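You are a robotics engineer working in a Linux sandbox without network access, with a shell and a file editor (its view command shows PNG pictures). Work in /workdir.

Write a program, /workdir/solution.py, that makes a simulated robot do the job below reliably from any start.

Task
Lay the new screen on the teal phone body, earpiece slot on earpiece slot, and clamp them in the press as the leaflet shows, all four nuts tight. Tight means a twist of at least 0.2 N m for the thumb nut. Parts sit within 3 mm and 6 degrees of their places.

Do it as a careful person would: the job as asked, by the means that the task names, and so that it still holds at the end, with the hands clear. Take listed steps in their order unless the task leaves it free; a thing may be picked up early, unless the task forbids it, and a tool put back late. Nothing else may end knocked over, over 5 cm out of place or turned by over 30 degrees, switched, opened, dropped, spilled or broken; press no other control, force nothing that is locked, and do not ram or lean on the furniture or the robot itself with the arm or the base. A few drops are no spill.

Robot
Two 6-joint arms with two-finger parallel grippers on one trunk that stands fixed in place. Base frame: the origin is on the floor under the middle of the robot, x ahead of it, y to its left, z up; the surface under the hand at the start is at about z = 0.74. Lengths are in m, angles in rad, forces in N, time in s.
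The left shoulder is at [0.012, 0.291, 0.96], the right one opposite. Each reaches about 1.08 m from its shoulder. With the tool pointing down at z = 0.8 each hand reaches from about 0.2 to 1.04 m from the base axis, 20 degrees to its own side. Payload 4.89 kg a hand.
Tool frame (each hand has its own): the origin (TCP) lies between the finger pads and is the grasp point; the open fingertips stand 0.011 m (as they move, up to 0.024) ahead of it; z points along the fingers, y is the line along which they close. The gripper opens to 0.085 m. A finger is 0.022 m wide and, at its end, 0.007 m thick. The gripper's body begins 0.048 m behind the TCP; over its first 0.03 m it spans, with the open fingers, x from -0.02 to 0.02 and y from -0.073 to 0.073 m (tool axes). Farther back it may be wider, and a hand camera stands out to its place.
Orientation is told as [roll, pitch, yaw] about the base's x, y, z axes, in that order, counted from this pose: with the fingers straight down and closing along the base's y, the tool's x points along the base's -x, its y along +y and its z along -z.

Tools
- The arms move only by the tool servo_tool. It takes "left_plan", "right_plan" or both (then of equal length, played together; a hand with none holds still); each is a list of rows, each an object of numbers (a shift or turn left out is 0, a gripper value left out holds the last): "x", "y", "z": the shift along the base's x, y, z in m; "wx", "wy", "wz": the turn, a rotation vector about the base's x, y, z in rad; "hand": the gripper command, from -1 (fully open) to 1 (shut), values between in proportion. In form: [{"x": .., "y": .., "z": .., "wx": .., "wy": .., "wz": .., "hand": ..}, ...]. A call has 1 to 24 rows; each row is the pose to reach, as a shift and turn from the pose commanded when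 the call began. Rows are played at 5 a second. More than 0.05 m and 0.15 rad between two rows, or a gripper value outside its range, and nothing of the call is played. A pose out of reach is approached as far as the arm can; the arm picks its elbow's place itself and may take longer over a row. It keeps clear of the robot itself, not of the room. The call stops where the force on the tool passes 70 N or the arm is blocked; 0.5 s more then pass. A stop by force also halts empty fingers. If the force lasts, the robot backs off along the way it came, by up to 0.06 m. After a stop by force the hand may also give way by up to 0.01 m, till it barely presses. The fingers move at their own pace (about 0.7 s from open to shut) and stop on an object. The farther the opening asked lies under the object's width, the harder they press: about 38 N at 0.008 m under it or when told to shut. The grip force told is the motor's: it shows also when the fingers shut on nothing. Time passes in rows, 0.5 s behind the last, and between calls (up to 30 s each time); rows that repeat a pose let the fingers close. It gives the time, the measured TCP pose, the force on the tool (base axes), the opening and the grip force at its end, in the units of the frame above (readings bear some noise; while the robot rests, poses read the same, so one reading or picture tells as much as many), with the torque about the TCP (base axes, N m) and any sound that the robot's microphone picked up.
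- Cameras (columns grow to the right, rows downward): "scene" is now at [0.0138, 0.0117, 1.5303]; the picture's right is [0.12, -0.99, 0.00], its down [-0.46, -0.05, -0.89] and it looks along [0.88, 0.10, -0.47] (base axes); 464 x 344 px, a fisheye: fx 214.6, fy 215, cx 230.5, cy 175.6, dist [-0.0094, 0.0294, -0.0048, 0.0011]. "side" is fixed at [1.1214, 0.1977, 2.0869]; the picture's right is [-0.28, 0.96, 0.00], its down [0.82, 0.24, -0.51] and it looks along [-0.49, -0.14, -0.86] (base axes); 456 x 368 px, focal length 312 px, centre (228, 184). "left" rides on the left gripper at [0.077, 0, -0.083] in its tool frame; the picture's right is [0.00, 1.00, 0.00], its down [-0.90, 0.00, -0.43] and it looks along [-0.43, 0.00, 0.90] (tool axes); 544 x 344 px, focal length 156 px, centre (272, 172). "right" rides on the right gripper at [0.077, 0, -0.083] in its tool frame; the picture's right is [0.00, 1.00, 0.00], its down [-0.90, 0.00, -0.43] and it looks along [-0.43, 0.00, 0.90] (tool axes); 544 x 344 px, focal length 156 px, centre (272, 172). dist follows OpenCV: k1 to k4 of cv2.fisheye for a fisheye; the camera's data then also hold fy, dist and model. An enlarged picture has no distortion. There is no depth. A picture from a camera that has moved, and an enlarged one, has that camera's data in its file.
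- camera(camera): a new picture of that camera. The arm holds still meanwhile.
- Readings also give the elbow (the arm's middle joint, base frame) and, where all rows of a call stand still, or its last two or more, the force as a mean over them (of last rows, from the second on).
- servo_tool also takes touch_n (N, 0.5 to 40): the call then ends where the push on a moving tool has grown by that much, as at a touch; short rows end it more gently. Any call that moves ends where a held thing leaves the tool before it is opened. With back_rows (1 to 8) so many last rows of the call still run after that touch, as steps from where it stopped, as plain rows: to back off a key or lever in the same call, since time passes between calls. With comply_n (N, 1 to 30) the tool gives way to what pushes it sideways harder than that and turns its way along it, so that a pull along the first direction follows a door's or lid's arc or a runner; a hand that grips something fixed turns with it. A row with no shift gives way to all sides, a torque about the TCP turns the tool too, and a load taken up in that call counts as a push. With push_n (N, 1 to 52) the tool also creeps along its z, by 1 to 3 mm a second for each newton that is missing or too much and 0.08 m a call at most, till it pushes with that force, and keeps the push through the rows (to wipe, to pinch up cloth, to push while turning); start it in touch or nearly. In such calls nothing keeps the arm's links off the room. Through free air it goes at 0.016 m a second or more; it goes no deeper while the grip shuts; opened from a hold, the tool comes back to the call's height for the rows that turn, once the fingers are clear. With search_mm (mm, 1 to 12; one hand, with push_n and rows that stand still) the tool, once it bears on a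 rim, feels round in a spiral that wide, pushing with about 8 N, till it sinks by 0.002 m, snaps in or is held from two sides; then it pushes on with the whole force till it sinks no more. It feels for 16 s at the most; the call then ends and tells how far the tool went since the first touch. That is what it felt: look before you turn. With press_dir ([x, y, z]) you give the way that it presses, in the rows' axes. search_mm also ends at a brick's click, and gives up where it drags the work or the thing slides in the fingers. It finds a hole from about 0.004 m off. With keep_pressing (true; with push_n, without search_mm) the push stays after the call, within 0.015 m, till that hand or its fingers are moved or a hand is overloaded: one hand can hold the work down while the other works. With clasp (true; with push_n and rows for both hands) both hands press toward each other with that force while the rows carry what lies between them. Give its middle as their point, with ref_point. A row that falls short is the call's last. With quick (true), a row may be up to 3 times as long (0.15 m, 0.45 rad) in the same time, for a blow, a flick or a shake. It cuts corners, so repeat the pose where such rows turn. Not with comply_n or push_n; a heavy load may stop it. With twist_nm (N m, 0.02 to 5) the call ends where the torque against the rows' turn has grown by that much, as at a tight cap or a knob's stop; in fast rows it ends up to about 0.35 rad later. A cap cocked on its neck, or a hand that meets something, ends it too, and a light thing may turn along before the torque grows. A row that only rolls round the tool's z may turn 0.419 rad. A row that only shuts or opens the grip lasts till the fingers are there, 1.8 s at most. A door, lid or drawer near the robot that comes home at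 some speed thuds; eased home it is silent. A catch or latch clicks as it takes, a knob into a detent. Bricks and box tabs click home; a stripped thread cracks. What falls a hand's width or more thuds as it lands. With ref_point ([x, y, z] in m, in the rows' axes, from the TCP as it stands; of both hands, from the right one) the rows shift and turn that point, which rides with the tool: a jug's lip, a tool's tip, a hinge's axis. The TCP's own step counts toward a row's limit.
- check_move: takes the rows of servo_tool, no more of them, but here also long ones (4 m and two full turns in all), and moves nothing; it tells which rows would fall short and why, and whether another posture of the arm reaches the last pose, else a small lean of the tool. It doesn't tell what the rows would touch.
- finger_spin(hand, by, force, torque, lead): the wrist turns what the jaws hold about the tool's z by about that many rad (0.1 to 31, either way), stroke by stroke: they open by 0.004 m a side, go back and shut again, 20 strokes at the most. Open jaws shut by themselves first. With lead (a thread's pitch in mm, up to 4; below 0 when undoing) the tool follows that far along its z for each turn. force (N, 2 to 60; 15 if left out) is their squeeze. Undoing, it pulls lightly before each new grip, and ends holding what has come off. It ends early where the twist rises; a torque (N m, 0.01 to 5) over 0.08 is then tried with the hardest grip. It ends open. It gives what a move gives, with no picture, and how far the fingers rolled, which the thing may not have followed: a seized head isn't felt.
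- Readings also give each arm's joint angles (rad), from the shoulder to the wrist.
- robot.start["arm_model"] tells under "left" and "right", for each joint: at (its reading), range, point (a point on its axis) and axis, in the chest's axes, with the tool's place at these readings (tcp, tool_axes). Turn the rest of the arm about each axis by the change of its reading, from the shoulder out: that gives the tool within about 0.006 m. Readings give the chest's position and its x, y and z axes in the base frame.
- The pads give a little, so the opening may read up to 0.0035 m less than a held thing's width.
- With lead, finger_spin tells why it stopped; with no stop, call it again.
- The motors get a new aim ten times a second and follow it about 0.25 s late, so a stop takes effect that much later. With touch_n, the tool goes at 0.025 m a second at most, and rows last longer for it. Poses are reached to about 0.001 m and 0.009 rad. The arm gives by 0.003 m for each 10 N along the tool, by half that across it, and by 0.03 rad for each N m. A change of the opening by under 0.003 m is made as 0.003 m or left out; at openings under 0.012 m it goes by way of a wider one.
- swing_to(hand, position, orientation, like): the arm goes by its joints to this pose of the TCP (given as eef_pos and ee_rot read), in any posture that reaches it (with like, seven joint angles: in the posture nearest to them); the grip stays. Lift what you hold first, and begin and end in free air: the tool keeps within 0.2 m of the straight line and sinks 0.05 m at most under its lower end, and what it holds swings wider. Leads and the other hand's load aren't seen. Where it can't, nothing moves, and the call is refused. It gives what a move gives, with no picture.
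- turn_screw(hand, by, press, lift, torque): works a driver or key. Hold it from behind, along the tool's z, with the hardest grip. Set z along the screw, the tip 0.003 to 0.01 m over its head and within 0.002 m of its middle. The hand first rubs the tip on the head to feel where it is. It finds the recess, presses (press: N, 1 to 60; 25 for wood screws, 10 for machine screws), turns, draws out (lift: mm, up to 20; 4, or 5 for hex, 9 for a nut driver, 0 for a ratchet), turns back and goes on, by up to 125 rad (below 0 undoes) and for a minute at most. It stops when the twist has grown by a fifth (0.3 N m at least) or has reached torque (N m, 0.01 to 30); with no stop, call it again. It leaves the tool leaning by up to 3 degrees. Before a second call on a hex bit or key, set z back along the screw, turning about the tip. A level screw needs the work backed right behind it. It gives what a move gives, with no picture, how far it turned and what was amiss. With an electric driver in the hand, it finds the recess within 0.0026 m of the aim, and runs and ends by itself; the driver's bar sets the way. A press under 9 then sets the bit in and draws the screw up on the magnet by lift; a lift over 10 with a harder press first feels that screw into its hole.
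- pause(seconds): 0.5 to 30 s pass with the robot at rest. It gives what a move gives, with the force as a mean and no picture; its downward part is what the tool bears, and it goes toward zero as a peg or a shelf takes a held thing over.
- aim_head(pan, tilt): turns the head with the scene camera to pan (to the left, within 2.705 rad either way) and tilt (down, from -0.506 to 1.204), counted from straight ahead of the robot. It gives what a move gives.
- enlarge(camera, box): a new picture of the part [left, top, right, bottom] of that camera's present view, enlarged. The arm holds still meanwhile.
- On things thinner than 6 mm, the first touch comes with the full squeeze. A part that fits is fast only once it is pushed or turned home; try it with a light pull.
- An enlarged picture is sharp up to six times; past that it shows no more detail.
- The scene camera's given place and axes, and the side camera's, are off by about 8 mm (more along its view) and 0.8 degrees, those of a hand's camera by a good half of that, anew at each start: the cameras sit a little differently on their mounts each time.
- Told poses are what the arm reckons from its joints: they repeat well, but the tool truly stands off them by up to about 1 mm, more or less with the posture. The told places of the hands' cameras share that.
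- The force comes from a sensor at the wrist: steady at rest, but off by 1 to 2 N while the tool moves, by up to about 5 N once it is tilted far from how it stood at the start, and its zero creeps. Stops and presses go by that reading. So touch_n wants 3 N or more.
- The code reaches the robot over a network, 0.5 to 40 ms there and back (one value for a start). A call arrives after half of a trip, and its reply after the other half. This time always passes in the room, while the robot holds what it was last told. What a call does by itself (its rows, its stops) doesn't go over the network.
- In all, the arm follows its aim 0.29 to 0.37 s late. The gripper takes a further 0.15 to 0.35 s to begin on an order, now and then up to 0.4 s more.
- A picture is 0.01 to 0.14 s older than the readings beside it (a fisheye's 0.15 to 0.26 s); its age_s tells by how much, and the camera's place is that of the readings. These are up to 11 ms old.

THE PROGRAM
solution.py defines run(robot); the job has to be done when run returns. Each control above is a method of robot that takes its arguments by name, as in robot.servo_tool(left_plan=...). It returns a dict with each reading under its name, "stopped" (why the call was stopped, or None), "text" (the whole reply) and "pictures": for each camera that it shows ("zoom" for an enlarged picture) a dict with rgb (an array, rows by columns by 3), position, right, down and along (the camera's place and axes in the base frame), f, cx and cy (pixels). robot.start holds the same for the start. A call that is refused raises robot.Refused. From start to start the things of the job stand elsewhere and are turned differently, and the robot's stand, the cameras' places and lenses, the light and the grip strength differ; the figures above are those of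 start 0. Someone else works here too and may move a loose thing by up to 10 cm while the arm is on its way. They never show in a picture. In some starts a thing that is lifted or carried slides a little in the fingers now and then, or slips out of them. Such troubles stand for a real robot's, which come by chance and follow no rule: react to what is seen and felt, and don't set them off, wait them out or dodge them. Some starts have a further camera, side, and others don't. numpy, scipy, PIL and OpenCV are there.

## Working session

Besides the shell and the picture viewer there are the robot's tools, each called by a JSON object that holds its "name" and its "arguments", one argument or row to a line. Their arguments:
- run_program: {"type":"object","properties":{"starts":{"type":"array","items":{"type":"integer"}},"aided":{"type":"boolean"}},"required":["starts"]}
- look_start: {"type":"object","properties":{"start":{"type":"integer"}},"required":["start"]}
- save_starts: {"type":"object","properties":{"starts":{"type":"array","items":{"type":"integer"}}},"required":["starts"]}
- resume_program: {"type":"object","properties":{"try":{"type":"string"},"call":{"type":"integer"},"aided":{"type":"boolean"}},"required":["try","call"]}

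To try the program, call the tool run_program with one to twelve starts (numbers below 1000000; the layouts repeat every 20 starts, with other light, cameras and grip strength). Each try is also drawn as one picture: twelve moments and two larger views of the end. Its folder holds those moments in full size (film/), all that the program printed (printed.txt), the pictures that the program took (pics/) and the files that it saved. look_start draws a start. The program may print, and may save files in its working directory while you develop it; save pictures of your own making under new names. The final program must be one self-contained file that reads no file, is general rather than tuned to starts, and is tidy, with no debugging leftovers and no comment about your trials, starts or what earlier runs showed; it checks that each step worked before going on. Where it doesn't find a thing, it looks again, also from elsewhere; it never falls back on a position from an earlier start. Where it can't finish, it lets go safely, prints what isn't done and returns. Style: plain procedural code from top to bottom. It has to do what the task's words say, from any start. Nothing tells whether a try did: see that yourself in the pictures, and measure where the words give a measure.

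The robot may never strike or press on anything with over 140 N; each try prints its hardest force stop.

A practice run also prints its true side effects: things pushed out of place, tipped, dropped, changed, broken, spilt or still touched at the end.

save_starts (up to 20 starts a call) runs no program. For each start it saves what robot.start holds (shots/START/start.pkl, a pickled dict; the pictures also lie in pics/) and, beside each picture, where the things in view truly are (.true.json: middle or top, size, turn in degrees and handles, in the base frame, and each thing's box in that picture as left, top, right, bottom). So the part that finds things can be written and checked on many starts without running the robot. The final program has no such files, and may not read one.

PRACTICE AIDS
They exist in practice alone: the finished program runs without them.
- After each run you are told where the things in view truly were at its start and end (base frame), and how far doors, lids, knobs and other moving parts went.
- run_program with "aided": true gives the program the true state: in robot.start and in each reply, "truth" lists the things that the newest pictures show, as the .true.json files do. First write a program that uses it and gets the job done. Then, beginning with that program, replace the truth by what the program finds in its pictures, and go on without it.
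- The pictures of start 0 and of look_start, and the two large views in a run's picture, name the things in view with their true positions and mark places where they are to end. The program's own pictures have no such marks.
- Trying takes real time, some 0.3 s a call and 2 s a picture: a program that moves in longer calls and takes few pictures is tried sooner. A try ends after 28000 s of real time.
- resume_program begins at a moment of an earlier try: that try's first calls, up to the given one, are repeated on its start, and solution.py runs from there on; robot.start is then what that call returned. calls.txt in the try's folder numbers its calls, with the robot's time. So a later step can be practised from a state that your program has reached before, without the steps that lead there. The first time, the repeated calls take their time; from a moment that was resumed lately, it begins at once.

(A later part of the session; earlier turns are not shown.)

```bash
cd /workdir && cat src/c_room.py src/d_motion.py
```

```text
# -------------------------------------------------------------- clearances

def arm_heading(hand):
    """Angle of the arm's first joint with the hand at this pose."""
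    wrist = apply(hand, (0, 0, HAND_LENGTH)) - SHOULDER
    return np.arctan2(wrist[1], wrist[0]) - np.arcsin(min(1, ARM_OFFSET / np.hypot(*wrist[:2])))


def arm_room(hand):
    """How far the arm stays from full stretch, from its last joint's stop and from the wall."""
    heading = arm_heading(hand)
    side = np.array([-np.sin(heading), np.cos(heading), 0.0])
    link = np.cross(side, hand[:3, 2])
    wrist = apply(hand, (0, 0, HAND_LENGTH))
    forearm = wrist - WRIST_LINK * link / np.linalg.norm(link) - ARM_OFFSET * side
    stretch = np.linalg.norm(forearm - SHOULDER)
    return min(ARM_LENGTH - 0.008 - stretch, stretch - 0.25,
               (2.85 - abs(wrap(yaw_of(hand) - heading))) / 4,
               min(forearm[1], wrist[1]) - 0.078 - bench["wall"])


def hand_points(opening):
    """Points on the outside of the fingers, the gripper's body and the camera."""
    points = []
    for up, out in ((0.0, 0.008), (0.009, 0.008), (0.018, 0.008), (0.026, 0.014), (0.035, 0.020),
                    (0.05, 0.031), (0.068, 0.04), (0.085, 0.05)):
        depth = 0.011 if up < 0.03 else 0.02
        for y in (opening / 2, min(opening / 2 + out, 0.073)):
            points += [(x, sign * y, up - fingertip(opening))
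                       for x in np.linspace(-depth, depth, 5) for sign in (-1, 1)]
    points += [(x, y, 0.065) for x in (-0.1, -0.075, -0.05) for y in (-0.04, -0.02, 0, 0.02, 0.04)]
    return np.array(points)


def block(kind, place):
    """A part as an upright block: pose, half length, half width, rounding and top."""
    length, width, height = SIZE[kind]
    top = middle_of(kind, place)[2] + np.abs(place[2, :3]) @ SIZE[kind] / 2
    if is_tumbled(kind, place):
        length = width * abs(place[2, 2]) + height * np.sin(tilt_of(place))
    rounding = width / 2 if kind in BORE and abs(place[2, 2]) > 0.99 else 0.0
    return footing(kind, place), length / 2, width / 2, rounding, top


def stud_blocks():
    return [(bench["base"] @ pose((*spot, 0)), 0.003, 0.003, 0.003, bench["table"] + top)
            for spots, top in ((STUDS, STUD_TOP), (PINS, PIN_TOP)) for spot in spots]


def blocks_near(thing, place):
    """What else stands near this thing, when it is at this place."""
    blocks = [block(other["kind"], other["pose"]) for other in bench["loose"] if other is not thing]
    blocks += [block(kind, bench["base"] @ seat) for kind, seat in bench["placed"]]
    for rest in bench["rests"]:
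        blocks += [(rest, 0.077, 0.047, 0.0, bench["table"] + BOARD_HEIGHT),
                   (rest, 0.047, 0.018, 0.0, bench["table"] + REST_HEIGHT)]
    blocks += [block("base", bench["base"])] + stud_blocks()
    return [b for b in blocks if apart(b[0], place) < 0.15 + b[1]]


def blocks_around(thing, place):
    """Those of them that stand higher than its underside."""
    return [b for b in blocks_near(thing, place) if b[4] > footing(thing["kind"], place)[2, 3] + 0.002]


def beside(points, place, length, width, rounding, _):
    """Level distances of points from a block."""
    local = np.abs((points - place[:3, 3]) @ place[:3, :2])
    return np.linalg.norm(np.maximum(local - (length, width) + rounding, 0), axis=1) - rounding


def hand_room(points, blocks):
    """How far these points stay from the blocks, the wall and the leaflet, which leans back."""
    foot = np.interp(points[:, 1], *bench["leaflet"])
    rooms = [foot + 0.45 * (points[:, 2] - bench["table"]) - points[:, 0], points[:, 1] - bench["wall"] - 0.01]
    return np.min(rooms + [np.maximum(beside(points, *b), points[:, 2] - b[4]) for b in blocks])


def sunk(points, blocks):
    """How deep the lowest of these points is in the table or in a block."""
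    floors = [np.where(beside(points, *b) < 0.002, b[4], bench["table"]) for b in blocks]
    return np.max(np.max(floors, axis=0, initial=bench["table"]) - points[:, 2], initial=0.0)


def fingers_at(x, z, lean, turn, opening):
    """The hand in a part's frame, with the lowest corner of its fingertips at height z."""
    return hand_pose((x, 0, z + 0.009 * abs(np.sin(lean))), (0, lean, turn)) @ pose((0, 0, fingertip(opening)))


def grips(kind):
    """Ways to hold a part, as (cost, hand pose in the part's frame), best first."""
    turns = np.radians(np.arange(0, 360, 15 if kind in BORE else 180))
    shifts = (0.0, -0.008, 0.008, -0.016, 0.016, -0.024, 0.024) if SIZE[kind][0] > 0.1 else (0.0,)
    ways = [(abs(shift) * 25 + abs(lean) * 2 + (lean != 0),
             fingers_at(shift, GRIP_HEIGHT[kind], lean, turn, SIZE[kind][1]))
            for turn, shift, lean in product(turns, shifts, LEANS)]
    return sorted(ways, key=lambda way: way[0])


def has_fallen(thing):
    """Whether a part lies askew, or a layer off its rest."""
    kind, place = thing["kind"], thing["pose"]
    rested = any(np.linalg.norm(rest[:3, 3] - place[:3, 3]) < 0.008
                 and abs(wrap(yaw_of(rest) - yaw_of(place), np.pi)) < 0.15 for rest in bench["rests"])
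    return tilt_of(place) > 0.01 or kind in LAYERS and not rested


def fallen_grips(thing):
    """Like grips, for a flat part that has fallen.

    The hand takes on most of its roll and goes as deep as the things around allow.
    Where that isn't deep, the fingers have to lean, so that their corners bite.
    """
    kind, place = thing["kind"], thing["pose"]
    _, width, height = SIZE[kind]
    blocks, roll = blocks_near(thing, place), angles_of(place)[0]
    points = np.vstack([hand_points(width), hand_points(opening_for(kind))])
    tips = [[(x, y, -fingertip(width)) for x in (-0.011, 0.011)] for y in (-width / 2, width / 2)]
    ways = []
    for turn, shift, lean, cocked in product((0, np.pi), np.linspace(-0.04, 0.04, 9), LEANS[:9],
                                             np.unique(np.minimum((0.0, 0.08, 0.16, 0.24), abs(roll)))):
        depth = GRIP_HEIGHT[kind] - height / 2 - np.sin(cocked) * width / 2
        hand = place @ pose((0, 0, height / 2), (-np.sign(roll) * cocked, 0, 0)) @ fingers_at(shift, depth, lean, turn, width)
        for _ in range(2):
            hand = backed(hand, sunk(apply(hand, points), blocks))
        grip = inverse(place) @ hand
        bite = height - apply(grip, tips)[..., 2].min(axis=1).max()
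        if bite > 0.0008:
            cost = 600 * max(0.005 - bite, 0) + 3 * (bite < 0.0035 and abs(lean) < 0.3)
            ways.append((cost + 4 * cocked + 2 * abs(lean) + 25 * abs(shift), grip))
    return sorted(ways, key=lambda way: way[0])


def crowding(hand, opening, blocks):
    """A cost for the hand at this pose, and above it: infinite where it doesn't fit."""
    if tilt_of(hand) > 0.9 or apply(hand, (-0.1, 0, 0.065))[2] < bench["table"] + 0.02:
        return np.inf
    reach = min(arm_room(hand), arm_room(at_height(hand, travel_height() + 0.01)))
    if reach < 0:
        return np.inf
    room = hand_room(apply(hand, hand_points(opening)), blocks)
    if room < 0.001:
        return np.inf
    turn = abs(wrap(yaw_of(hand) - arm_heading(hand)))
    return 200 * max(0.007 - room, 0) + 40 * max(0.01 - reach, 0) + 0.03 * turn


def width_in(kind, grip):
    """A part's size along the line on which the fingers close."""
    return SIZE[kind][np.abs(grip[:3, 1]).argmax()]


def opening_for(kind, grip=np.eye(4)):
    return width_in(kind, grip) + (0.012 if kind in LAYERS else 0.008)


def poses_like(kind, place):
    """The poses in which a part looks the same as in this one."""
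    step = 30 if kind in BORE else 360 if kind in ("body", "screen") else 180
    return [place @ flat_pose(0, 0, 0, turn) for turn in np.radians(np.arange(0, 360, step))]


def goal_cost(thing, goal, grip):
    """A cost for letting go at a goal.

    In the press, the camera should be over the base, and round a sleeve the fingers beside the layers.
    """
    kind, hand = thing["kind"], goal @ grip
    if not covers_point("base", bench["base"], goal[:3, 3], 0.0):
        return crowding(hand, opening_for(kind, grip), blocks_around(thing, goal))
    eye = apply(inverse(bench["base"]) @ hand, arm["camera"][:3, 3])
    overhang = np.max(np.abs(eye[:2]) - np.array(SIZE["base"][:2]) / 2, initial=0.0)
    across = abs(hand[:3, 1] @ bench["base"][:3, 1]) if kind == "sleeve" else 0.0
    blocks = stud_blocks() if kind in LAYERS else []
    return crowding(hand, SIZE[kind][1] + 0.008, blocks) + 5 * min(overhang, 0.06) + across


def failures(hand):
    """How often the hand has been at this pose in vain."""
    return sum(apart(hand, failed) < 0.012 and np.abs(hand - failed).max() < 0.25 for failed in bench["failed"])


def plan_grip(thing, goals, upright):
    """The best grip on a thing that also brings it to one of the goals: (grip, goal) or None."""
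    if not goals:
        return None
    kind, place = thing["kind"], thing["pose"]
    ways, blocks = (fallen_grips(thing), []) if has_fallen(thing) else (grips(kind), blocks_around(thing, place))
    best, lowest = None, np.inf
    for cost, grip in ways:
        if cost >= lowest or upright and tilt_of(grip) > 0.01:
            continue
        hand = place @ grip
        cost += crowding(hand, opening_for(kind), blocks) + 2 * failures(hand)
        for goal in goals if cost < lowest else ():
            total = cost + goal_cost(thing, goal, grip)
            if total < lowest:
                best, lowest = (grip, goal), total
    return best


def next_grip_cost(kind, place):
    """A cost for the leaning grip that a round part needs to be stood up from here."""
    if tilt_of(place) < 1.0:
        return 0.0
    return min(crowding(footing(kind, place) @ fingers_at(0.0, 0.001, lean, turn, SIZE[kind][1]), 0.03, [])
               for lean, turn in np.radians([(48, 0), (-32, 180)]))


def plan_righting(thing, spots):
    """A grip on a tumbled thing, and a goal on one of these spots: (grip, goal) or None.

    The hand leans one way to take it and the other way to set it down. If that doesn't
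    make it stand, it comes to lie on its side, from where the next grip will.
    """
    kind, place = thing["kind"], thing["pose"]
    foot, blocks, ways = footing(kind, place), blocks_around(thing, place), []
    step = 15 if tilt_of(place) > 3.0 else 90 if abs(place[2, 2]) < 0.25 else 180
    for turn, lean, shift in product(range(0, 360, step), LEANS, (0.0, -0.004, 0.004)):
        fingers = fingers_at(shift - 0.005 * np.sin(lean), 0.001, lean, 0.0, SIZE[kind][1])
        hand = foot @ flat_pose(0, 0, 0, np.radians(turn)) @ fingers
        grip = inverse(place) @ hand
        cost = crowding(hand, opening_for(kind, grip), blocks) + 2 * failures(hand) + 100 * abs(shift)
        for after in LEANS[LEANS > -0.75] if cost < np.inf else ():
            turned = pose((0, 0, 0), (0, after, 0)) @ inverse(grip)
            tilt = tilt_of(turned)
            if tilt < 0.2 or -0.1 < tilt - np.pi / 2 < 0.2:
                ways.append((cost + lean ** 2 + after ** 2 + 4 * tilt, grip, turned))
    for _, grip, turned in sorted(ways, key=lambda way: way[0]) if spots else ():
        goals = [spot @ pose(-footing(kind, turned)[:3, 3]) @ turned for spot in spots]
        costs = [goal_cost(thing, goal, grip) + next_grip_cost(kind, goal) for goal in goals]
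        if min(costs) < np.inf:
            return grip, goals[np.argmin(costs)]
    return None


# ------------------------------------------------------------------ motion

def call(tool, **arguments):
    arm["reply"] = {**arm["reply"], **getattr(arm["robot"], tool)(**arguments)}
    return arm["reply"]


def hand_now(side="right"):
    return hand_pose(arm["reply"][side + "_eef_pos"], arm["reply"][side + "_ee_rot"])


def opening_now():
    return arm["reply"]["right_grip_width"]


def grip_value(opening):
    return float(np.clip(1 - 2 * opening / 0.0853, -1, 1))


def path(start, goal, step=0.045):
    """Poses from start to goal, turning the way that the last joint allows."""
    ends = [np.r_[hand[:3, 3], angles_of(hand)] for hand in (start, goal)]
    for end, hand in zip(ends, (start, goal)):
        end[5] = arm_heading(hand) + wrap(end[5] - arm_heading(hand))
    change = ends[1] - ends[0]
    count = int(max(np.linalg.norm(change[:3]) / step, np.abs(change[3:]).sum() / 0.125)) + 1
    return [hand_pose(*np.split(ends[0] + change * k / count, 2)) for k in range(1, count + 1)]


def play(poses, opening=None, side="right", **options):
    """Move the hand through these poses. False if it was stopped on the way."""
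    start = hand_now(side)
    for first in range(0, len(poses), 20):
        rows = []
        for hand in poses[first:first + 20]:
            turn = Rotation.from_matrix(hand[:3, :3] @ start[:3, :3].T).as_rotvec()
            values = np.r_[hand[:3, 3] - start[:3, 3], turn].tolist()
            rows.append(dict(zip(("x", "y", "z", "wx", "wy", "wz"), values)))
            if opening is not None:
                rows[-1]["hand"] = grip_value(opening)
        if call("servo_tool", **{side + "_plan": rows}, **options)["stopped"]:
            return False
        start = hand
    return True


def move(goal, opening=None, step=0.045):
    return play(path(hand_now(), goal, step), opening)


def settle(goal, within):
    """Bring the hand closer to a pose that it has nearly reached."""
    for _ in range(3):
        miss = inverse(hand_now()) @ goal
        if np.linalg.norm(miss[:3, 3]) < within and np.abs(angles_of(miss)).max() < 16 * within:
            break
        move(goal)


def set_opening(opening):
    call("servo_tool", right_plan=[{"hand": grip_value(opening)}])


def travel_height():
    """Height of the TCP at which the fingertips pass over the studs."""
    return bench["table"] + STUD_TOP + 0.042


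def at_height(hand, z):
    return raised(hand, z - hand[2, 3])


def rise(z):
    """Go straight up to this height."""
    return hand_now()[2, 3] > z - 0.002 or move(at_height(hand_now(), z), step=0.02)


def travel(goal, opening=None):
    """Go to a pose above the things on the bench, turning where the arm has room."""
    if not rise(min(goal[2, 3], travel_height())):
        return False
    start = hand_now()
    poses = path(start, goal)
    if min(map(free_room, poses)) < min(free_room(start), free_room(goal), 0.0) - 0.002:
        middle = (0.6, -0.2, max(start[2, 3], goal[2, 3]))
        before, after = hand_pose(middle, angles_of(start)), hand_pose(middle, angles_of(goal))
        poses = path(start, before) + path(before, after) + path(after, goal)
    return play(poses, opening)


def free_room(hand):
    return min(arm_room(hand), hand_room(apply(hand, hand_points(0.06)), []))


def lower(goal, overshoot=0.003, force=4.0, **options):
    """Go down to a pose and a little beyond it till something is touched.

    Returns how far above that pose the hand then is.
    """
    poses = [hand_now()]
    for above, step in ((0.02, 0.005), (0.004, 0.005), (-overshoot, 0.001)):
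        if poses[-1][2, 3] > goal[2, 3] + above:
            poses += path(poses[-1], backed(goal, above), step)
    play(poses[1:], touch_n=force, **options)
    return hand_now()[2, 3] - goal[2, 3]


def look(middle, radius):
    """A picture of the right camera, enlarged on a level disc."""
    turn = np.linspace(0, 2 * np.pi, 16, endpoint=False)
    rim = middle + radius * np.column_stack([np.cos(turn), np.sin(turn), 0 * turn])
    whole = arm["robot"].start["pictures"]["right"]
    pixels = project(make_view(whole, hand_now(), 0.0), rim)
    size = np.array(whole["rgb"].shape[1::-1])
    low, high = np.clip(pixels.min(axis=0), 0, size), np.clip(pixels.max(axis=0), 0, size)
    span = np.clip(np.max((high - low) / size), 1 / 6, 1) * size
    corner = np.clip((low + high - span) / 2, 0, size - span)
    reply = call("enlarge", camera="right", box=np.r_[corner, corner + span].round().astype(int).tolist())
    return make_view(reply["pictures"]["zoom"], hand_now(), opening_now())


def look_wide():
    return make_view(call("camera", camera="right")["pictures"]["right"], hand_now(), opening_now())
```

```bash
cd /workdir && cat src/e_survey.py src/f_locate.py
```

```text
# ------------------------------------------------------- getting to know the bench

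def viewpoint(x, y, height, yaw=0.0):
    """An upright pose as near over this place as the arm has room for."""
    hand = flat_pose(x, y, bench["table"] + height, yaw)
    for _ in range(40):
        if free_room(hand) > 0.01:
            break
        hand[:2, 3] += 0.05 * ((0.55, -0.2) - hand[:2, 3])
    return hand


def find_wall(view):
    """The wall stands right beside the table's right edge."""
    points, tone, seen = plan_view(view, (0.72, -0.6), (0.2, 0.3), bench["table"], 0.003)
    wood = (likeness(tone, "wood") * seen).sum(axis=0) > 25
    if wood.any():
        bench["wall"] = points[0, wood.argmax(), 1] - 0.012


def find_leaflet(views):
    """Find the foot of the paper that stands behind the work."""
    paper = False
    for view in views:
        points, tone, seen = plan_view(view, bench["base"][:2, 3] + (0.21, 0.0), (0.15, 0.45),
                                       bench["table"], 0.004)
        paper = paper | (likeness(tone, "paper") * seen > 0.5)
    for thing in bench["loose"] + [{"kind": "base", "pose": bench["base"]}]:
        local = np.abs(apply(inverse(thing["pose"]), points))
        paper &= np.any(local[..., :2] > np.array(SIZE[thing["kind"]][:2]) / 2 + 0.025, axis=-1)
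    labels, _ = ndimage.label(ndimage.binary_opening(paper & (points[..., 1] > bench["wall"] + 0.02)))
    paper = (labels > 0) & (np.bincount(labels.ravel())[labels] > 100)
    foot = np.where(paper, points[..., 0], 2.0).min(axis=0)
    bench["leaflet"] = points[0, :, 1], ndimage.minimum_filter1d(foot, 13) - 0.002


def find_base():
    """Look for the press base from high up. Returns the picture that shows it."""
    for x, y in ((0.58, -0.25), (0.66, -0.1), (0.5, -0.3), (0.72, -0.25)):
        travel(viewpoint(x, y, 0.34), WIDEST)
        view = look_wide()
        if not balance_white(view):
            continue
        find_wall(view)
        for _, place in detect(view, "base", (0.78, -0.22), (0.25, 0.3), bench["table"])[:3]:
            travel(viewpoint(*place[:2, 3] - (0.02, 0.0), 0.16))
            if locate_base(place, 0.04, height_slack=0.01):
                return view
    raise Trouble("the press base was not found")


def locate_base(guess, radius, height_slack=0.0):
    """Find the base near a guess, from where the hand is. Its studs keep their numbers."""
    view = look(guess[:3, 3], 0.09 + radius)
    for _, place in detect(view, "base", guess[:2, 3], (radius, radius), bench["table"])[:2]:
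        place = place @ flat_pose(0, 0, 0, np.pi * (place[:2, 0] @ guess[:2, 0] < 0))
        place, quality = fit([view], "base", place, (0.01, 0.01, height_slack, height_slack, height_slack, 0.1), 0.006)
        if quality > 0.6:
            bench["base"] = flat_pose(*place[:2, 3], bench["table"], yaw_of(place))
            return True
    return False


def feel_table():
    """Take the bench's height from a touch on the middle of the base."""
    top = SIZE["base"][2] + fingertip(0.02)
    hand = at_height(bench["base"], bench["table"] + top)
    hand = min(poses_like("base", hand), key=lambda h: crowding(h, 0.02, []))
    travel(at_height(hand, travel_height()), 0.02)
    gap = lower(raised(hand, 0.002), overshoot=0.008)
    touched = arm["reply"]["stopped"] and abs(gap) < 0.008
    if touched:
        bench["table"] = hand_now()[2, 3] - top
        bench["base"][2, 3] = bench["table"]
    rise(travel_height())
    return touched


def calibrate():
    """Work out how the camera sits on the hand from several pictures of the base."""
    views, edges = [], []
    for x, y, height, yaw in ((0, 0, 0.11, 0), (-0.03, 0.04, 0.15, 1.1), (0, 0, 0.11, 2.2),
                              (-0.04, -0.03, 0.2, 0), (0, 0, 0.11, -2.3), (0, 0.02, 0.12, -1.2)):
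        travel(viewpoint(*bench["base"][:2, 3] + (x, y), height, yaw), WIDEST)
        view = look(bench["base"][:3, 3], 0.11)
        for _, place in detect(view, "base", bench["base"][:2, 3], (0.03, 0.03), bench["table"])[:1]:
            place = place @ flat_pose(0, 0, 0, np.pi * (place[:2, 0] @ bench["base"][:2, 0] < 0))
            place, quality = fit([view], "base", place, (0.01, 0.01, 0.01, 0.02, 0.02, 0.1), 0.006)
            if quality > 0.6:
                views.append(view)
                edges.append(find_edges(view, "base", place, 0.0008))
    if len(views) < 5:
        return False

    def errors(values):
        place = bench["base"] @ flat_pose(values[6], values[7], 0, values[8])
        return [edge_errors(view, place, edge, values[:6]) for view, edge in zip(views, edges)]

    values = least_squares(lambda v: np.concatenate(errors(v)), np.zeros(9),
                           loss="soft_l1", f_scale=0.15, x_scale=0.001).x
    if max(np.median(np.abs(error)) for error in errors(values)) > 0.45:
        return False
    bench["mount"] = values[:6]
    bench["base"] = bench["base"] @ flat_pose(values[6], values[7], 0, values[8])
    return True


def face_label():
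    """Count the base's directions so that its label is in front, as the leaflet's view is."""
    if bench["base"][0, 1] < 0:
        bench["base"] = bench["base"] @ flat_pose(0, 0, 0, np.pi)
    front = apply(bench["base"], (0, -0.07, 0))
    travel(viewpoint(*front[:2], 0.1, yaw_of(bench["base"]) + np.pi / 2))
    view = look(front, 0.075)
    x, z = np.meshgrid(np.arange(-0.07, 0.07, 0.001), (0.006, 0.008, 0.01))
    face = apply(bench["base"], np.stack([x, 0 * x - SIZE["base"][1] / 2, z], axis=-1))
    red = sample(view, project(view, face))[..., 0]
    note("label", red[np.abs(x) < 0.03].mean(), red[np.abs(x) > 0.04].mean())
    if red[np.abs(x) < 0.03].mean() < 1.25 * red[np.abs(x) > 0.04].mean():
        bench["base"] = bench["base"] @ flat_pose(0, 0, 0, np.pi)


def covers_point(kind, place, point, margin):
    local = np.abs(apply(inverse(place), point))
    return bool(np.all(local[:2] < np.array(SIZE[kind][:2]) / 2 + margin))


def free_seats(kind):
    """The places of this kind of part that are still empty, in the base's frame."""
    seats = [flat_pose(*seat) for seat in SEATS[kind]]
    return [seat for seat in seats
            if not any(other == kind and apart(seat, taken) < 0.01 for other, taken in bench["placed"])]


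def candidates(view, kind):
    """What looks like a loose part of this kind, as (score, pose).

    A part on the press or on its side has been dropped, and so ranks lower.
    """
    found, middle = [], bench["base"][:2, 3]
    for tumbled in (False, True) if kind in BORE else (False,):
        floor = bench["table"] + (REST_HEIGHT if kind in LAYERS else 0.0)
        hits = detect(view, kind, middle - (0.05, 0.03), (0.28, 0.45), floor, tumbled)
        hits = [hit for hit in hits if not covers_point("base", bench["base"], hit[1][:3, 3], 0.0)]
        for floor in bench["table"] + np.array([SIZE["base"][2], STACK_TOP]):
            hits += [(score - 0.25, place) for score, place in detect(view, kind, middle, (0.085, 0.085), floor, tumbled)]
        found += [(score - 0.3 * tumbled - 0.5 * apart(place, bench["base"]), place) for score, place in hits]
    if kind in LAYERS and LAYERS.index(kind) == len(bench["placed"]):
        seat = bench["base"] @ free_seats(kind)[0]
        if coloured(view, kind, seat) > 0.7:
            found.append((0.6, seat))
    eye = true_camera(view)[:3, 3]
    for other, seat in bench["placed"]:
        ray = middle_of(other, bench["base"] @ seat) - eye
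        found = [(score, place) for score, place in found if other != kind or 0.011 < np.linalg.norm(
            np.cross(middle_of(kind, place) - eye, ray / np.linalg.norm(ray)))]
    return found


def doubts(kind, place):
    """How often something at this place has turned out not to be such a part."""
    return sum(other == kind and apart(spot, place) < 0.02 for other, spot in bench["mistaken"])


def survey(misses=0):
    """Look over the whole mat, from elsewhere after each miss, and list the parts still to be placed.

    What else looks like a part before the work has begun is something else.
    """
    views, shift = [], 0.06 * (misses > 0) * np.array([np.cos(2.4 * misses), np.sin(2.4 * misses)])
    for offset in ((-0.14, -0.2), (0.02, -0.2), (0.02, 0.15), (-0.14, 0.15), (0.05, 0.0)):
        travel(viewpoint(*bench["base"][:2, 3] + offset + shift, 0.28), WIDEST)
        views.append(look(np.r_[hand_now()[:2, 3] + (0.04, 0.0), bench["table"]], 0.18))
    bench["loose"] = []
    for kind in LAYERS + ("bar", "nut", "sleeve"):
        count = len(free_seats(kind))
        found = [hit for view in views if count for hit in candidates(view, kind)]
        for _, place in sorted(found, key=lambda hit: 0.35 * doubts(kind, hit[1]) - hit[0]):
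            if any(covers_point(thing["kind"], thing["pose"], place[:3, 3], 0.008) for thing in bench["loose"]):
                continue
            if count:
                bench["loose"].append({"kind": kind, "pose": place})
                count -= 1
            elif not bench["rests"] and not doubts(kind, place):
                bench["mistaken"].append((kind, place))
    return views


def get_ready():
    park = path(hand_now("left"), flat_pose(0.45, 0.42, 1.08))
    play(park, side="left")
    for _ in range(4):
        wide = find_base()
        if feel_table() and calibrate():
            break
    else:
        raise Trouble("the hand camera could not be calibrated on the base")
    find_wall(wide)
    face_label()
    find_leaflet(survey())
    bench["rests"] = [thing["pose"] for thing in bench["loose"] if thing["kind"] in LAYERS]


# --------------------------------------------------------- finding one part

def level_slack(kind, along):
    return along, along, 0.0, 0.0, 0.0, 0.0 if kind in BORE else 0.1


def look_at(kind, place, margin):
    return look(middle_of(kind, place), SIZE[kind][0] / 2 + margin)


def placed_parts():
    return [(kind, bench["base"] @ seat) for kind, seat in bench["placed"]]


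def follow_base(covers=()):
    """Measure the base again from where the hand is. False if it has been moved."""
    view = look(bench["base"][:3, 3], 0.1)
    place, quality = fit([view], "base", bench["base"], level_slack("base", 0.003), 0.003,
                         list(covers) + placed_parts())
    if quality > 0.6:
        bench["base"] = place
    return quality > 0.6


def refind_base():
    for height in (0.16, 0.25):
        travel(viewpoint(*bench["base"][:2, 3] - (0.03, 0.0), height))
        if locate_base(bench["base"], 0.12):
            return
    raise Trouble("the press base is lost from sight")


def earpiece_first(views, place):
    """The screen's pose with its x toward the light earpiece slot."""
    x, y = np.meshgrid(SLOT + np.arange(-0.007, 0.0071, 0.001), np.linspace(-0.005, 0.005, 5))
    ends, contrasts = poses_like("pad", place), []
    for end in ends:
        strip = apply(end, np.stack([x, y, 0 * x + SIZE["screen"][2]], axis=-1))
        light = np.mean([sample(view, project(view, strip)) for view in views], axis=(0, 1, 3))
        contrasts.append(np.max(light[4:-4] - np.maximum(light[:-8], light[8:])))
    return ends[np.argmax(contrasts)]


def sightings(views, kind, guess, tumbled):
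    """Level poses near a guess on which two pictures agree, nearest first."""
    eyes = [true_camera(view)[:3, 3] for view in views]
    top, foot = np.array([0, 0, face_height(kind, tumbled)]), footing(kind, guess)
    hits = [detect(view, kind, foot[:2, 3], (0.04, 0.04), foot[2, 3], tumbled)[:3] for view in views]
    found = []
    for (_, first), (_, second) in product(*hits):
        rays = np.column_stack([first[:3, 3] + top - eyes[0], eyes[1] - second[:3, 3] - top])
        shares = np.linalg.lstsq(rays, eyes[1] - eyes[0], rcond=None)[0]
        point = eyes[0] + shares[0] * rays[:, 0] - top
        miss = np.linalg.norm(rays @ shares - eyes[1] + eyes[0])
        if miss < 0.008 and -0.02 < point[2] - bench["table"] < 0.08:
            found.append(flat_pose(*point, yaw_of(first)))
    return sorted(found, key=lambda place: apart(place, foot))


def fit_flat(views, kind, place):
    """Fit a flat part that may lie at any height and tilt."""
    slack, best = np.array([0.008, 0.008, 0.008, 0.3, 0.3, 0.1]), (place, 0.0)
    for tilt in product((0, -1, 1, -2, 2), (0, -1, 1), (0,)):
        if best[1] < 0.8:
            tried = fit(views, kind, place @ pose((0, 0, 0), tilt * slack[3:]), slack, 0.005)
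            best = max(best, tried, key=lambda fitted: fitted[1])
    return fit(views, kind, earpiece_first(views, best[0]), slack, 0.002) if kind == "screen" else best


def fit_round(views, kind, place):
    """Fit a round part that may stand, lean, lie or be upside down. Any but upright has to fit clearly better."""
    middle = pose((0, 0, face_height(kind, True)))

    def fit_from(tilt, yaw):
        start = hand_pose((place @ middle)[:3, 3], np.radians((0, tilt, yaw))) @ inverse(middle)
        slack = (0.008, 0.008, 0.008, 0.3, 0.3, 0.0) if tilt % 180 else (0.008, 0.008, 0.008, 0.0, 0.0, 0.0)
        fitted, quality = fit(views, kind, start, slack, 0.005)
        if tilt % 180 and quality > 0.3:
            fitted, quality = fit(views, kind, fitted, slack, 0.003)
        return fitted, quality - (0.0 if tilt == 0 else 0.05 if kind == "nut" else 0.12)

    best = fit_from(0, 0)
    if best[1] > 0.58 and seat_under(kind, best[0], 0.009) is not None:
        return best
    for tilt, yaw in [(180, 0)] * (kind == "nut") + list(product((90, 42), range(0, 360, 30))):
        if tilt == 180 or best[1] < 0.75:
            best = max(best, fit_from(tilt, yaw), key=lambda fitted: fitted[1])
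    if kind == "sleeve" and tilt_of(best[0]) > np.pi / 2:
        return best[0] @ pose((0, 0, SIZE[kind][2]), (np.pi, 0, 0)), best[1]
    return best


def fit_loose(views, kind, place):
    """Fit a part however it lies. A wrong colour spoils the quality, as does a place inside something else."""
    place, quality = (fit_round if kind in BORE else fit_flat)(views, kind, place)
    solid = [block(*part) for part in placed_parts() + [("base", bench["base"])]]
    if sunk(footing(kind, place)[None, :3, 3], solid) > 0.003:
        return place, 0.0
    colour = np.mean([coloured(view, kind, place) for view in views])
    return place, quality * np.interp(colour, (0.45, 0.7), (0.0, 1.0))


def laid_level(views, kind, place):
    """The pose of a part that lies level, at the height of the table or a rest if it is on one."""
    if tilt_of(place) > (0.05 if SIZE[kind][1] > 0.03 else 0.12) or abs(place[2, 0]) * SIZE[kind][0] > 0.004:
        return place
    place = level(place)
    for height in (0.0, BOARD_HEIGHT, REST_HEIGHT):
        if abs(bench["table"] + height - place[2, 3]) < 0.0025 and not on_press(place):
            place = at_height(place, bench["table"] + height)
    return fit(views, kind, place, level_slack(kind, 0.003), 0.002)[0]


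def on_press(place):
    return covers_point("base", bench["base"], place[:3, 3], 0.0)


def recognise(views, kind, guess):
    """The best fit of a part near a guess, or in its seat close by: (pose, quality)."""
    best = fit_loose(views, kind, guess)
    if best[1] < 0.85:
        places = sightings(views, kind, guess, False)
        if kind in BORE:
            places += sightings(views, kind, guess, True)
        if kind in LAYERS and on_press(guess):
            places += [bench["base"] @ seat for seat in free_seats(kind)]
        for place in places:
            tried = fit_loose(views, kind, place)
            if tried[1] > best[1] + 0.03:
                best = tried
    return best


def locate(thing, misses):
    """Look at a thing from two sides, other ones after each miss, and see exactly how it lies.

    Returns False if it isn't there.
    """
    kind, guess, views = thing["kind"], thing["pose"], []
    aside = 0.04 * np.array([np.sin(1.2 * misses), np.cos(1.2 * misses)])
    hand = viewpoint(*guess[:2, 3] + (0.02, 0.0) - aside, 0.14)
    for hand in (hand, viewpoint(*hand[:2, 3] + 2 * aside, 0.14)):
        travel(hand, WIDEST)
        views.append(look_at(kind, guess, 0.04))
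    if on_press(guess) and not follow_base([(kind, guess)]):
        refind_base()
    place, quality = recognise(views, kind, guess)
    found = quality > 0.58
    if found:
        thing["pose"] = laid_level(views, kind, place)
    note("locate", kind, found, quality, np.degrees(angles_of(place)).round(), (place[:3, 3] * 1000).round(1), truth_near(kind, place))
    return found


def seat_under(kind, place, highest):
    """The free seat that a part at this place is in, no higher above it than this, or None.

    The screen's edges are dark on dark there, so its height alone tells that it lies flat.
    """
    for seat in free_seats(kind):
        for wanted in poses_like(kind, bench["base"] @ seat):
            off = inverse(wanted) @ place
            centred = np.linalg.norm(off[:2, 3]) < (0.006 if kind in BORE else 0.0028)
            flat = kind == "screen" or tilt_of(off) < (0.3 if kind in BORE else 0.05)
            if centred and flat and (kind in BORE or abs(yaw_of(off)) < 0.07) and -0.004 < off[2, 3] < highest:
                return seat
    return None
```

```bash
cd /workdir && cat src/g_handle.py src/z_debug.py; cat dev/opt_drop.py
```

```text
# ---------------------------------------------------------- moving one part

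def free_rests(thing):
    """Poses for a thing on the wooden rests that are empty by now."""
    kind = thing["kind"]
    others = [other["pose"][:3, 3] for other in bench["loose"] if other is not thing]
    return [goal for rest in bench["rests"] if not any(covers_point("bed", rest, other, 0.012) for other in others)
            for goal in poses_like(kind if kind in BORE else "pad", rest)
            if crowding(goal @ grips(kind)[0][1], 0.03, []) < np.inf]


def choose_grip(thing):
    """A grip on a thing and where to bring it: (grip, goal), or None if the hand has no room.

    A thing that lies askew, or that only a leaning hand can reach, first goes to an empty rest.
    """
    kind = thing["kind"]
    if is_tumbled(kind, thing["pose"]):
        return plan_righting(thing, free_rests(thing))
    goals = poses_like(kind, bench["base"] @ free_seats(kind)[0])
    plan = plan_grip(thing, [] if has_fallen(thing) else goals, True) or plan_grip(thing, free_rests(thing), False)
    return plan or (plan_grip(thing, goals, False) if kind in LAYERS and tilt_of(thing["pose"]) < 0.01 else None)


def pushes(thing):
    """The free ways to push a thing along, shortest first, as (hand behind it, opening, end pose)."""
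    own, blocks = block(thing["kind"], thing["pose"]), blocks_around(thing, thing["pose"])
    place, length, width, rounding, top = own
    rim = apply(place, (circle(0, width, 0, 16) if rounding else rectangle(0, 2 * length, 2 * width, 0, 0.001))[:, :3])
    for distance, way in product((0.02, 0.04, 0.06, 0.09), range(0, 360, 30 if rounding else 90)):
        frame = place @ flat_pose(0, 0, 0, np.radians(way))
        depth, face = (length, width) if way % 180 == 0 else (width, length)
        shift = pose(distance * frame[:3, 0])
        swept = np.vstack([rim + share * shift[:3, 3] for share in np.linspace(0.2, 1, 9)])
        if hand_room(swept, blocks) < min(0.003, hand_room(rim, blocks) - 0.001):
            continue
        best, lowest = None, np.inf
        for lean, turn in product(LEANS, (0, 180, 90, 270)):
            opening = 0.0 if turn % 180 else min(0.9 * face, 0.04)
            behind = depth + 0.015 + min(top - place[2, 3], 0.023) * abs(np.tan(lean))
            hand = frame @ fingers_at(-behind, 0.002, lean, np.radians(turn), opening)
            cost = 2 * abs(lean) + (opening == 0) + crowding(shift @ hand, opening, blocks)
            cost += crowding(hand, opening, blocks + [own]) if cost < lowest else 0.0
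            if cost < lowest:
                best, lowest = (hand, opening, shift @ (thing["pose"] if thing["kind"] in BORE else place)), cost
        if best is not None and not failures(best[0]):
            yield best


def plan_push(thing, further):
    """A push after which, with so many further ones, the fingers fit round a thing; or None."""
    place = thing["pose"]
    for hand, opening, end in pushes(thing):
        thing["pose"] = end
        plan = plan_push(thing, further - 1) if further else choose_grip(thing)
        thing["pose"] = place
        if plan is not None:
            return hand, opening, end
    return None


def push(thing):
    """Push a thing to where the fingers fit round it. False if there is no such push."""
    plan = plan_push(thing, 0) or plan_push(thing, 1) or plan_push(thing, 2)
    if plan is None:
        return False
    hand, opening, end = plan
    note("push", np.degrees(angles_of(hand)).round(), end[:2, 3] - thing["pose"][:2, 3])
    bench["failed"].append(hand)
    if travel(at_height(hand, travel_height()), opening) and lower(hand, overshoot=0.0) < 0.003:
        way = end[:3, 3] - thing["pose"][:3, 3]
        gap = 0.004 * way / np.linalg.norm(way)
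        play(path(hand_now(), pose(way + gap) @ hand_now(), 0.005), touch_n=6)
        thing["pose"] = pose((hand_now()[:3, 3] - hand[:3, 3] - gap) * (1, 1, 0)) @ thing["pose"]
        move(pose(-2.5 * gap) @ hand_now())
    rise(travel_height())
    return True


def holding(kind):
    widths = SIZE[kind][1:] if kind in BORE else SIZE[kind][1:2]
    return any(-0.006 < opening_now() - width < 0.003 for width in widths) and arm["reply"]["right_grasp_force"] > 4


def slide_slack(kind):
    return 0.005, 0.0005, 0.005, 0.0, 0.15, 0.0 if kind in BORE else 0.01


def pick(thing, grip, exactly):
    """Grip a thing and lift it. Returns how it is held, or None.

    That is its pose in the hand and, if it has to be known exactly, the pose that the
    camera alone gives for it.
    """
    kind, place = thing["kind"], thing["pose"]
    hand = place @ grip
    if not travel(at_height(backed(hand, 0.02), max(travel_height(), hand[2, 3] + 0.04)), opening_for(kind, grip)):
        return None
    gap = lower(hand, overshoot=0.002 * has_fallen(thing))
    if gap > max(0.002, 0.001 - GRIP_HEIGHT[kind]):
        note("blocked", gap)
        return None
    if not arm["reply"]["stopped"]:
        settle(hand, 0.0009)
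    set_opening(width_in(kind, grip) - 0.008)
    if not holding(kind):
        note("missed", kind)
        return None
    arm["taken at"] = hand_now()
    held = {"pose": inverse(hand_now()) @ place}
    if exactly:
        place = flat_pose(*place[:3, 3], yaw_of(hand if kind in BORE else place))
        views = [look_at(kind, place, 0.012)]
        place, quality = fit(views, kind, place, level_slack(kind, 0.003), 0.003)
        if quality < 0.45:
            return None
        seen, _ = fit(views, kind, place, slide_slack(kind), 0.002)
        held = {"pose": inverse(hand_now()) @ place, "seen": inverse(hand_now()) @ seen}
    rise(max(travel_height() + 0.005, hand[2, 3] + 0.05))
    note("lifted", kind)
    return held


def follow_slide(kind, held):
    """Look at the held part, and update how it is held if it has slid in the fingers."""
    before = hand_now() @ held["seen"]
    view = look_at(kind, before, 0.014)
    now, quality = fit([view], kind, before, slide_slack(kind), 0.003)
    for x, z in ((0, -0.006), (-0.004, 0), (0.004, 0), (-0.008, 0), (0.008, 0)):
        if quality < 0.9:
            other, better = fit([view], kind, before @ pose((x, 0, z)), slide_slack(kind), 0.003)
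            if better > quality + 0.07:
                now, quality = other, better
    points = outline(kind, before, true_camera(view)[:3, 3])[0]
    shift = np.linalg.norm(project(view, apply(now, points)) - project(view, apply(before, points)), axis=1)
    shift = shift.mean() / view["f"] * np.linalg.norm(true_camera(view)[:3, 3] - now[:3, 3])
    note("slide", kind, quality, shift * 1000, (inverse(before) @ now)[:3, 3] * 1000, np.degrees(angles_of(inverse(before) @ now)[1]))
    if quality > 0.5 and shift > 0.0006:
        seen = inverse(hand_now()) @ now
        held.update(pose=seen @ inverse(held["seen"]) @ held["pose"], seen=seen)


def let_go(opening):
    """Open the fingers so far and take the hand up."""
    if opening_now() < opening - 0.003:
        set_opening(opening)
    arm["taken at"] = None
    rise(travel_height() + 0.005)


def carry(thing, held, goal):
    """Bring the held thing over a goal. If it is lost on the way, note where."""
    kind = thing["kind"]
    hover = at_height(goal, bench["table"] + STUD_TOP + 0.022) @ inverse(held["pose"])
    if holding(kind):
        travel(hover)
    if not holding(kind):
        thing["pose"] = at_height(footing(kind, hand_now() @ held["pose"]), bench["table"] + BOARD_HEIGHT)
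    return holding(kind) and apart(hand_now(), hover) < 0.01


def set_aside(thing, held, goal):
    """Set the held thing down at a goal or, if the way is blocked, where it was taken from."""
    for place in (goal, thing["pose"]):
        if holding(thing["kind"]) and carry(thing, held, place):
            lower(place @ inverse(held["pose"]))
            thing["pose"] = place
            return


def sink(kind, hand):
    """Lower the held part into the press, to this pose of the hand. True if it got there.

    The pins' cones guide a layer in. A part with a bore feels round for its stud;
    fingers that have followed a sleeve down come back above the layers before they open.
    """
    if kind in LAYERS and kind != "screen":
        gap = lower(hand, overshoot=0.0, force=20, comply_n=1.5)
    else:
        gap = lower(hand, overshoot=0.003 if kind in ("bar", "nut") else 0.0)
    note("put", kind, gap)
    enough = 0.0012 if kind == "nut" else 0.002
    if gap > enough and kind not in LAYERS and holding(kind):
        call("servo_tool", right_plan=[{"z": 0.0}] * 3, push_n=6, search_mm=3)
        gap = hand_now()[2, 3] - hand[2, 3]
        note("search", gap, arm["reply"]["stopped"])
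        if kind == "sleeve":
            rise(hand[2, 3])
    return gap < enough


def put(thing, held, seat):
    """Bring the held thing down into its seat on the base, a nut onto the tip of its stud.

    Returns whether it is there and still held. If it won't go in, it is put back.
    """
    kind = thing["kind"]
    for _ in range(5):
        if not carry(thing, held, bench["base"] @ seat):
            break
        follow_slide(kind, held)
        if not follow_base([(kind, hand_now() @ held["pose"])]):
            refind_base()
            continue
        goal = bench["base"] @ seat
        settle(at_height(goal, bench["table"] + STUD_TOP + 0.005) @ inverse(held["pose"]), 0.0005)
        if kind in LAYERS:
            goal = raised(goal, -GRIP_HEIGHT[kind])
        if kind == "nut":
            goal = at_height(goal, bench["table"] + STUD_TOP - 0.002)
        hand = goal @ inverse(held["pose"])
        if kind == "sleeve":
            hand = at_height(hand, bench["table"] + STACK_TOP + fingertip(0.016) + 0.0015)
        arrived = sink(kind, hand)
        if holding(kind) and kind not in BORE:
            follow_slide(kind, held)
            off = inverse(goal) @ hand_now() @ held["pose"]
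            note("off", off[:3, 3] * 1000, np.degrees(angles_of(off)))
            arrived &= np.linalg.norm(off[:2, 3]) < 0.005 and off[2, 3] < 0.003 and tilt_of(off) < 0.05
        if arrived or not holding(kind):
            thing["pose"] = bench["base"] @ seat
            return holding(kind)
    set_aside(thing, held, thing["pose"])
    return False


# ------------------------------------------------------------------ the nuts

def around_nut(x, y, yaw):
    """The hand round a nut on its stud, with the fingertips just over the bar."""
    return flat_pose(x, y, bench["table"] + SEATS["nut"][0][2] + 0.0035 + fingertip(0.025), yaw)


def turn_hand(by):
    move(hand_now() @ flat_pose(0, 0, 0, -by))


def tighten():
    """Give the nut between the fingers a last turn. Returns the greatest twist felt.

    The fingers first slip lightly round the knurl to where it is narrowest. A hard
    grip just past that place holds best, and can't cam the nut backward.
    """
    x, y = hand_now()[:2, 3]
    move(around_nut(x, y, arm_heading(hand_now()) + 0.6))
    zero = call("pause", seconds=1.0)["right_ft_torque"][2]
    set_opening(SIZE["nut"][1] - 0.005)
    widths = []
    for _ in range(10):
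        turn_hand(0.08)
        widths.append((opening_now(), yaw_of(hand_now())))
    set_opening(opening_for("nut"))
    narrowest = min(widths)[0]
    yaw = [yaw for width, yaw in widths if width < narrowest + 0.0001][-1]
    move(around_nut(x, y, yaw - 0.04))
    set_opening(0.0)
    twists = [0.0]
    while holding("nut") and len(twists) < 16 and max(twists) < TWIST_WANTED and opening_now() < narrowest + 0.0015:
        turn_hand(0.05)
        twists.append(arm["reply"]["right_ft_torque"][2] - zero)
    note("tighten", [round(w * 1000, 1) for w, _ in widths], np.round(twists, 2))
    set_opening(opening_for("nut"))
    return max(twists)


def screw_down():
    """Run the nut between the fingers down its stud. True once it is felt to be tight."""
    for strokes in (1,) + (3,) * 9:
        stopped = call("finger_spin", hand="right", by=2.6 * strokes, torque=0.08, lead=PITCH_MM)["stopped"]
        note("spin", hand_now()[:3, 3], arm["reply"]["text"].split("head pan")[-1].replace("\n", " "))
        if opening_now() < SIZE["nut"][1] - 0.006:
            break
        move(around_nut(*hand_now()[:2, 3], yaw_of(hand_now())))
        if stopped and tighten() > TWIST_NEEDED:
            return True
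    return False


def regrip_nut(thing):
    """Put the open fingers round a nut that is on its stud."""
    hand = around_nut(*thing["pose"][:2, 3], 0.0)
    return travel(at_height(hand, travel_height() + 0.005), opening_for("nut")) and lower(hand, 0.0) < 0.002


# ----------------------------------------------------------------- the job

def next_loose(kind):
    """The part of this kind to take next, or None if none is known."""
    things = [thing for thing in bench["loose"] if thing["kind"] == kind]
    return min(things, default=None, key=lambda thing: (
        not on_press(thing["pose"]), len(things) > 1 and choose_grip(thing) is None, apart(thing["pose"], bench["base"])))


def bring(thing):
    """Take a thing to its seat, or to where it can be taken better. False if the hand has no room."""
    plan = choose_grip(thing)
    if plan is None:
        return push(thing)
    kind, (grip, goal) = thing["kind"], plan
    note("plan", kind, np.degrees(angles_of(thing["pose"] @ grip)).round(), goal[:3, 3], np.degrees(angles_of(goal @ grip)).round(), round(np.degrees(tilt_of(goal))))
    held = pick(thing, grip, on_press(goal))
    if held is None or not holding(kind):
        bench["failed"].append(thing["pose"] @ grip)
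    elif not on_press(goal):
        set_aside(thing, held, goal)
    else:
        goal = goal @ flat_pose(0, 0, 0, yaw_of(grip) if kind in BORE else 0.0)
        if put(thing, held, inverse(bench["base"]) @ goal) and kind == "nut":
            thing["tight"] = screw_down()
    let_go(opening_for(kind, grip))
    return True


def assemble(kind):
    """Do one step of the leaflet. A part counts as placed once it is seen in its seat."""
    misses = 0
    for _ in range(14 + 6 * len(SEATS[kind])):
        thing = next_loose(kind)
        if thing is None or not locate(thing, misses):
            if thing is not None and not thing.get("handled"):
                bench["mistaken"].append((kind, thing["pose"]))
            survey(misses)
            misses += 1
            continue
        thing["handled"] = True
        seat = seat_under(kind, thing["pose"], 0.004 if kind == "sleeve" else 0.0025)
        if seat is not None and (kind != "nut" or thing.get("tight")):
            bench["loose"] = [other for other in bench["loose"] if other is not thing]
            bench["placed"].append((kind, seat))
            note("PLACED", kind)
            if not free_seats(kind):
                return
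        elif kind == "nut" and seat_under(kind, thing["pose"], 0.009) is not None:
            thing["tight"] = regrip_nut(thing) and screw_down()
            let_go(opening_for(kind))
        elif not bring(thing):
            note("NO ROOM", kind)
            misses += 1
            continue
        misses = 0
    raise Trouble(f"the {kind} is not in its place")


def check_plate():
    """Look whether the plate is still in its seat, and put it right if it is not."""
    bench["placed"] = [(kind, seat) for kind, seat in bench["placed"] if kind != "plate"]
    bench["loose"].append({"kind": "plate", "pose": bench["base"] @ free_seats("plate")[0], "handled": True})
    assemble("plate")


def put_back():
    """Set down whatever is still held where it was taken from."""
    if arm["taken at"] is not None:
        travel(at_height(arm["taken at"], travel_height() + 0.005))
        lower(arm["taken at"])
        set_opening(min(opening_now() + 0.01, WIDEST))


def run(robot):
    arm.update({"robot": robot, "reply": robot.start, "taken at": None})
    arm["camera"] = inverse(hand_now()) @ told_camera(robot.start["pictures"]["right"])
    bench.update(table=0.74, mount=np.zeros(6), white=np.zeros(3), wall=-0.62, leaflet=([0.0], [2.0]),
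                 loose=[], placed=[], rests=[], mistaken=[], failed=[])
    try:
        get_ready()
        for kind in LAYERS + ("sleeve",):
            assemble(kind)
        check_plate()
        assemble("bar")
        assemble("nut")
        print("Done: the screen is clamped and all four nuts are tight.")
    except (Trouble, robot.Refused) as trouble:
        missing = ", ".join(kind for kind in SEATS if free_seats(kind))
        print(f"Not done: {trouble}. Still to be fitted: {missing}.")
        put_back()
    rise(bench["table"] + 0.2)


# ------------------------------------------------------------------- debug
import pickle as _pk
_NAME={'press base':'base','silicone bed':'bed','bare phone body':'body','new screen':'screen','soft pad':'pad','pressure plate':'plate','clamp bar':'bar','stop sleeve':'sleeve','thumb nut':'nut'}
_all=open('all.txt','w'); _log=open('log.txt','w'); _n=[0]; _fits=[]; _views=[]
np.set_printoptions(precision=4,suppress=True,linewidth=170)
def note(*a):
    r=arm["reply"]
    print(f"[{_n[0]} t{r['t']:.0f}]",*[round(float(x),4) if isinstance(x,(float,np.floating)) else x for x in a],
          f"| w {r['right_grip_width']} g {r['right_grasp_force']}",file=_log,flush=True)
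_call=call
def call(tool,**k):
    r=_call(tool,**k); _n[0]+=1
    if tool not in('camera','enlarge'):
        print(_n[0],tool,{a:(len(b) if 'plan' in a else b) for a,b in k.items()},r['right_eef_pos'],r['right_ee_rot'],r['right_ft_force'],r['right_grip_width'],r['right_grasp_force'],r['stopped'],file=_all,flush=True)
        if r.get('stopped') and 'as much as was asked' not in str(r['stopped']): note('STOP',tool,str(r['stopped'])[:200],r['right_eef_pos'])
        for l in r['text'].split('\n'):
            if 'sound' in l or 'heard' in l: note('SOUND',l)
    return r
_mv=make_view
def make_view(picture,hand,opening):
    if opening==0.0: return _mv(picture,hand,opening)
    v=_mv(picture,hand,opening); v['n']=_n[0]; v['truth']=arm['reply'].get('truth')
    d={k:x for k,x in v.items() if k!='rgb'}; d['png']=cv2.imencode('.png',picture['rgb'])[1]; _views.append(d)
    return v
def truth_near(kind,p):
    T=[t for t in _views[-1]['truth'] or [] if _NAME.get(t['name'])==kind.replace('lying ','')]
    if not T: return ''
    t=min(T,key=lambda t:np.linalg.norm(t['centre'][:2]-p[:2,3]))
    return f"vs truth {((apply(p,(0,0,SIZE[kind][2]/2))-t['centre'])*1000).round(1)} tilt {t['tilt']}"
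_fit=fit
def fit(views,kind,place,slack,reach=0.004,covers=()):
    p,q=_fit(views,kind,place,slack,reach,covers)
    _fits.append(dict(n=views[-1]['n'],ns=[v['n'] for v in views],kind=kind,guess=place,slack=slack,reach=reach,covers=covers,pose=p,q=q,mount=bench['mount'],white=bench['white']))
    d=inverse(place)@p
    note('fit',kind,f"q {q:.2f} d {(d[:3,3]*1000).round(2)} {np.degrees(angles_of(d)).round(1)}",truth_near(kind,p))
    return p,q
def _wrap(name,show):
    f=globals()[name]
    def g(*a,**k):
        r=f(*a,**k); note(name,*show(a,r)); return r
    globals()[name]=g
_wrap('calibrate',lambda a,r:(r,bench['mount']))
_wrap('feel_table',lambda a,r:(r,bench['table']))
_wrap('find_wall',lambda a,r:(bench['wall'],))
_wrap('survey',lambda a,r:(' '.join(f"{t['kind'][:3]}{t['pose'][0,3]*1000:.0f},{t['pose'][1,3]*1000:.0f}" for t in bench['loose']),))
_wrap('follow_base',lambda a,r:(r,))
import os as _os
#OPTIONS
_run=run
def run(robot):
    try: _run(robot)
    finally: _pk.dump(dict(views=_views,fits=_fits,bench=bench),open('dbg.pkl','wb'))
# practice only: drop things on the way, skip the screwing
import random as _r
_state={'rng':None,'dropped':{}}
_carry=carry
def carry(thing,held,goal):
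    if _state['rng'] is None: _state['rng']=_r.Random(int(bench['base'][0,3]*1e6)); _state['mode']=MODE or _state['rng'].choice(['layers','small'])
    rng=_state['rng']; k=thing['kind']
    want=(k in LAYERS) if _state['mode']=='layers' else k in ('sleeve','bar','nut')
    key=(k,len(bench['placed']))
    if want and on_press(goal) and key not in _state['dropped'] and holding(k) and rng.random()<PROB:
        _state['dropped'][key]=1
        hover=at_height(goal,bench['table']+STUD_TOP+0.022)@inverse(held['pose'])
        P=path(hand_now(),hover); n=0 if rng.random()<0.5 else rng.randrange(0,min(len(P),10)+1)
        start=hand_now(); rows=[]
        if n==0: P=[start]*3
        for i,hand in enumerate(P[:20]+[P[:20][-1]]):
            turn=Rotation.from_matrix(hand[:3,:3]@start[:3,:3].T).as_rotvec()
            rows.append(dict(zip(("x","y","z","wx","wy","wz"),np.r_[hand[:3,3]-start[:3,3],turn].tolist())))
            if i>=n-1: rows[-1]['hand']=grip_value(SIZE[k][1]+0.008)
            if i>=n+3: break
        call('servo_tool',right_plan=rows); set_opening(SIZE[k][1]-0.008)
        note('INJECT DROP',k,n,len(P),hand_now()[:3,3])
        view=look_wide()
        note('TRUTH',[(np.round(t['centre'],3).tolist(),t['yaw'],t['tilt']) for t in view['truth'] or [] if _NAME.get(t['name'])==k])
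    return _carry(thing,held,goal)
def screw_down():
    call('finger_spin',hand='right',by=2.6,torque=0.08,lead=1.0); return True
SEATS['nut']=[(x,y,0.049,0.0) for x,y,_,_ in SEATS['nut']]
_locate=locate
def locate(thing,misses):
    if misses>7 or arm['reply']['t']>1500: raise Trouble('test limit')
    return _locate(thing,misses)
_assemble=assemble
def assemble(kind):
    if _state.get('mode')=='layers' and kind not in LAYERS: return
    try: _assemble(kind)
    except Trouble as t:
        note('TROUBLE',t); print('TROUBLE',t)
        raise
```

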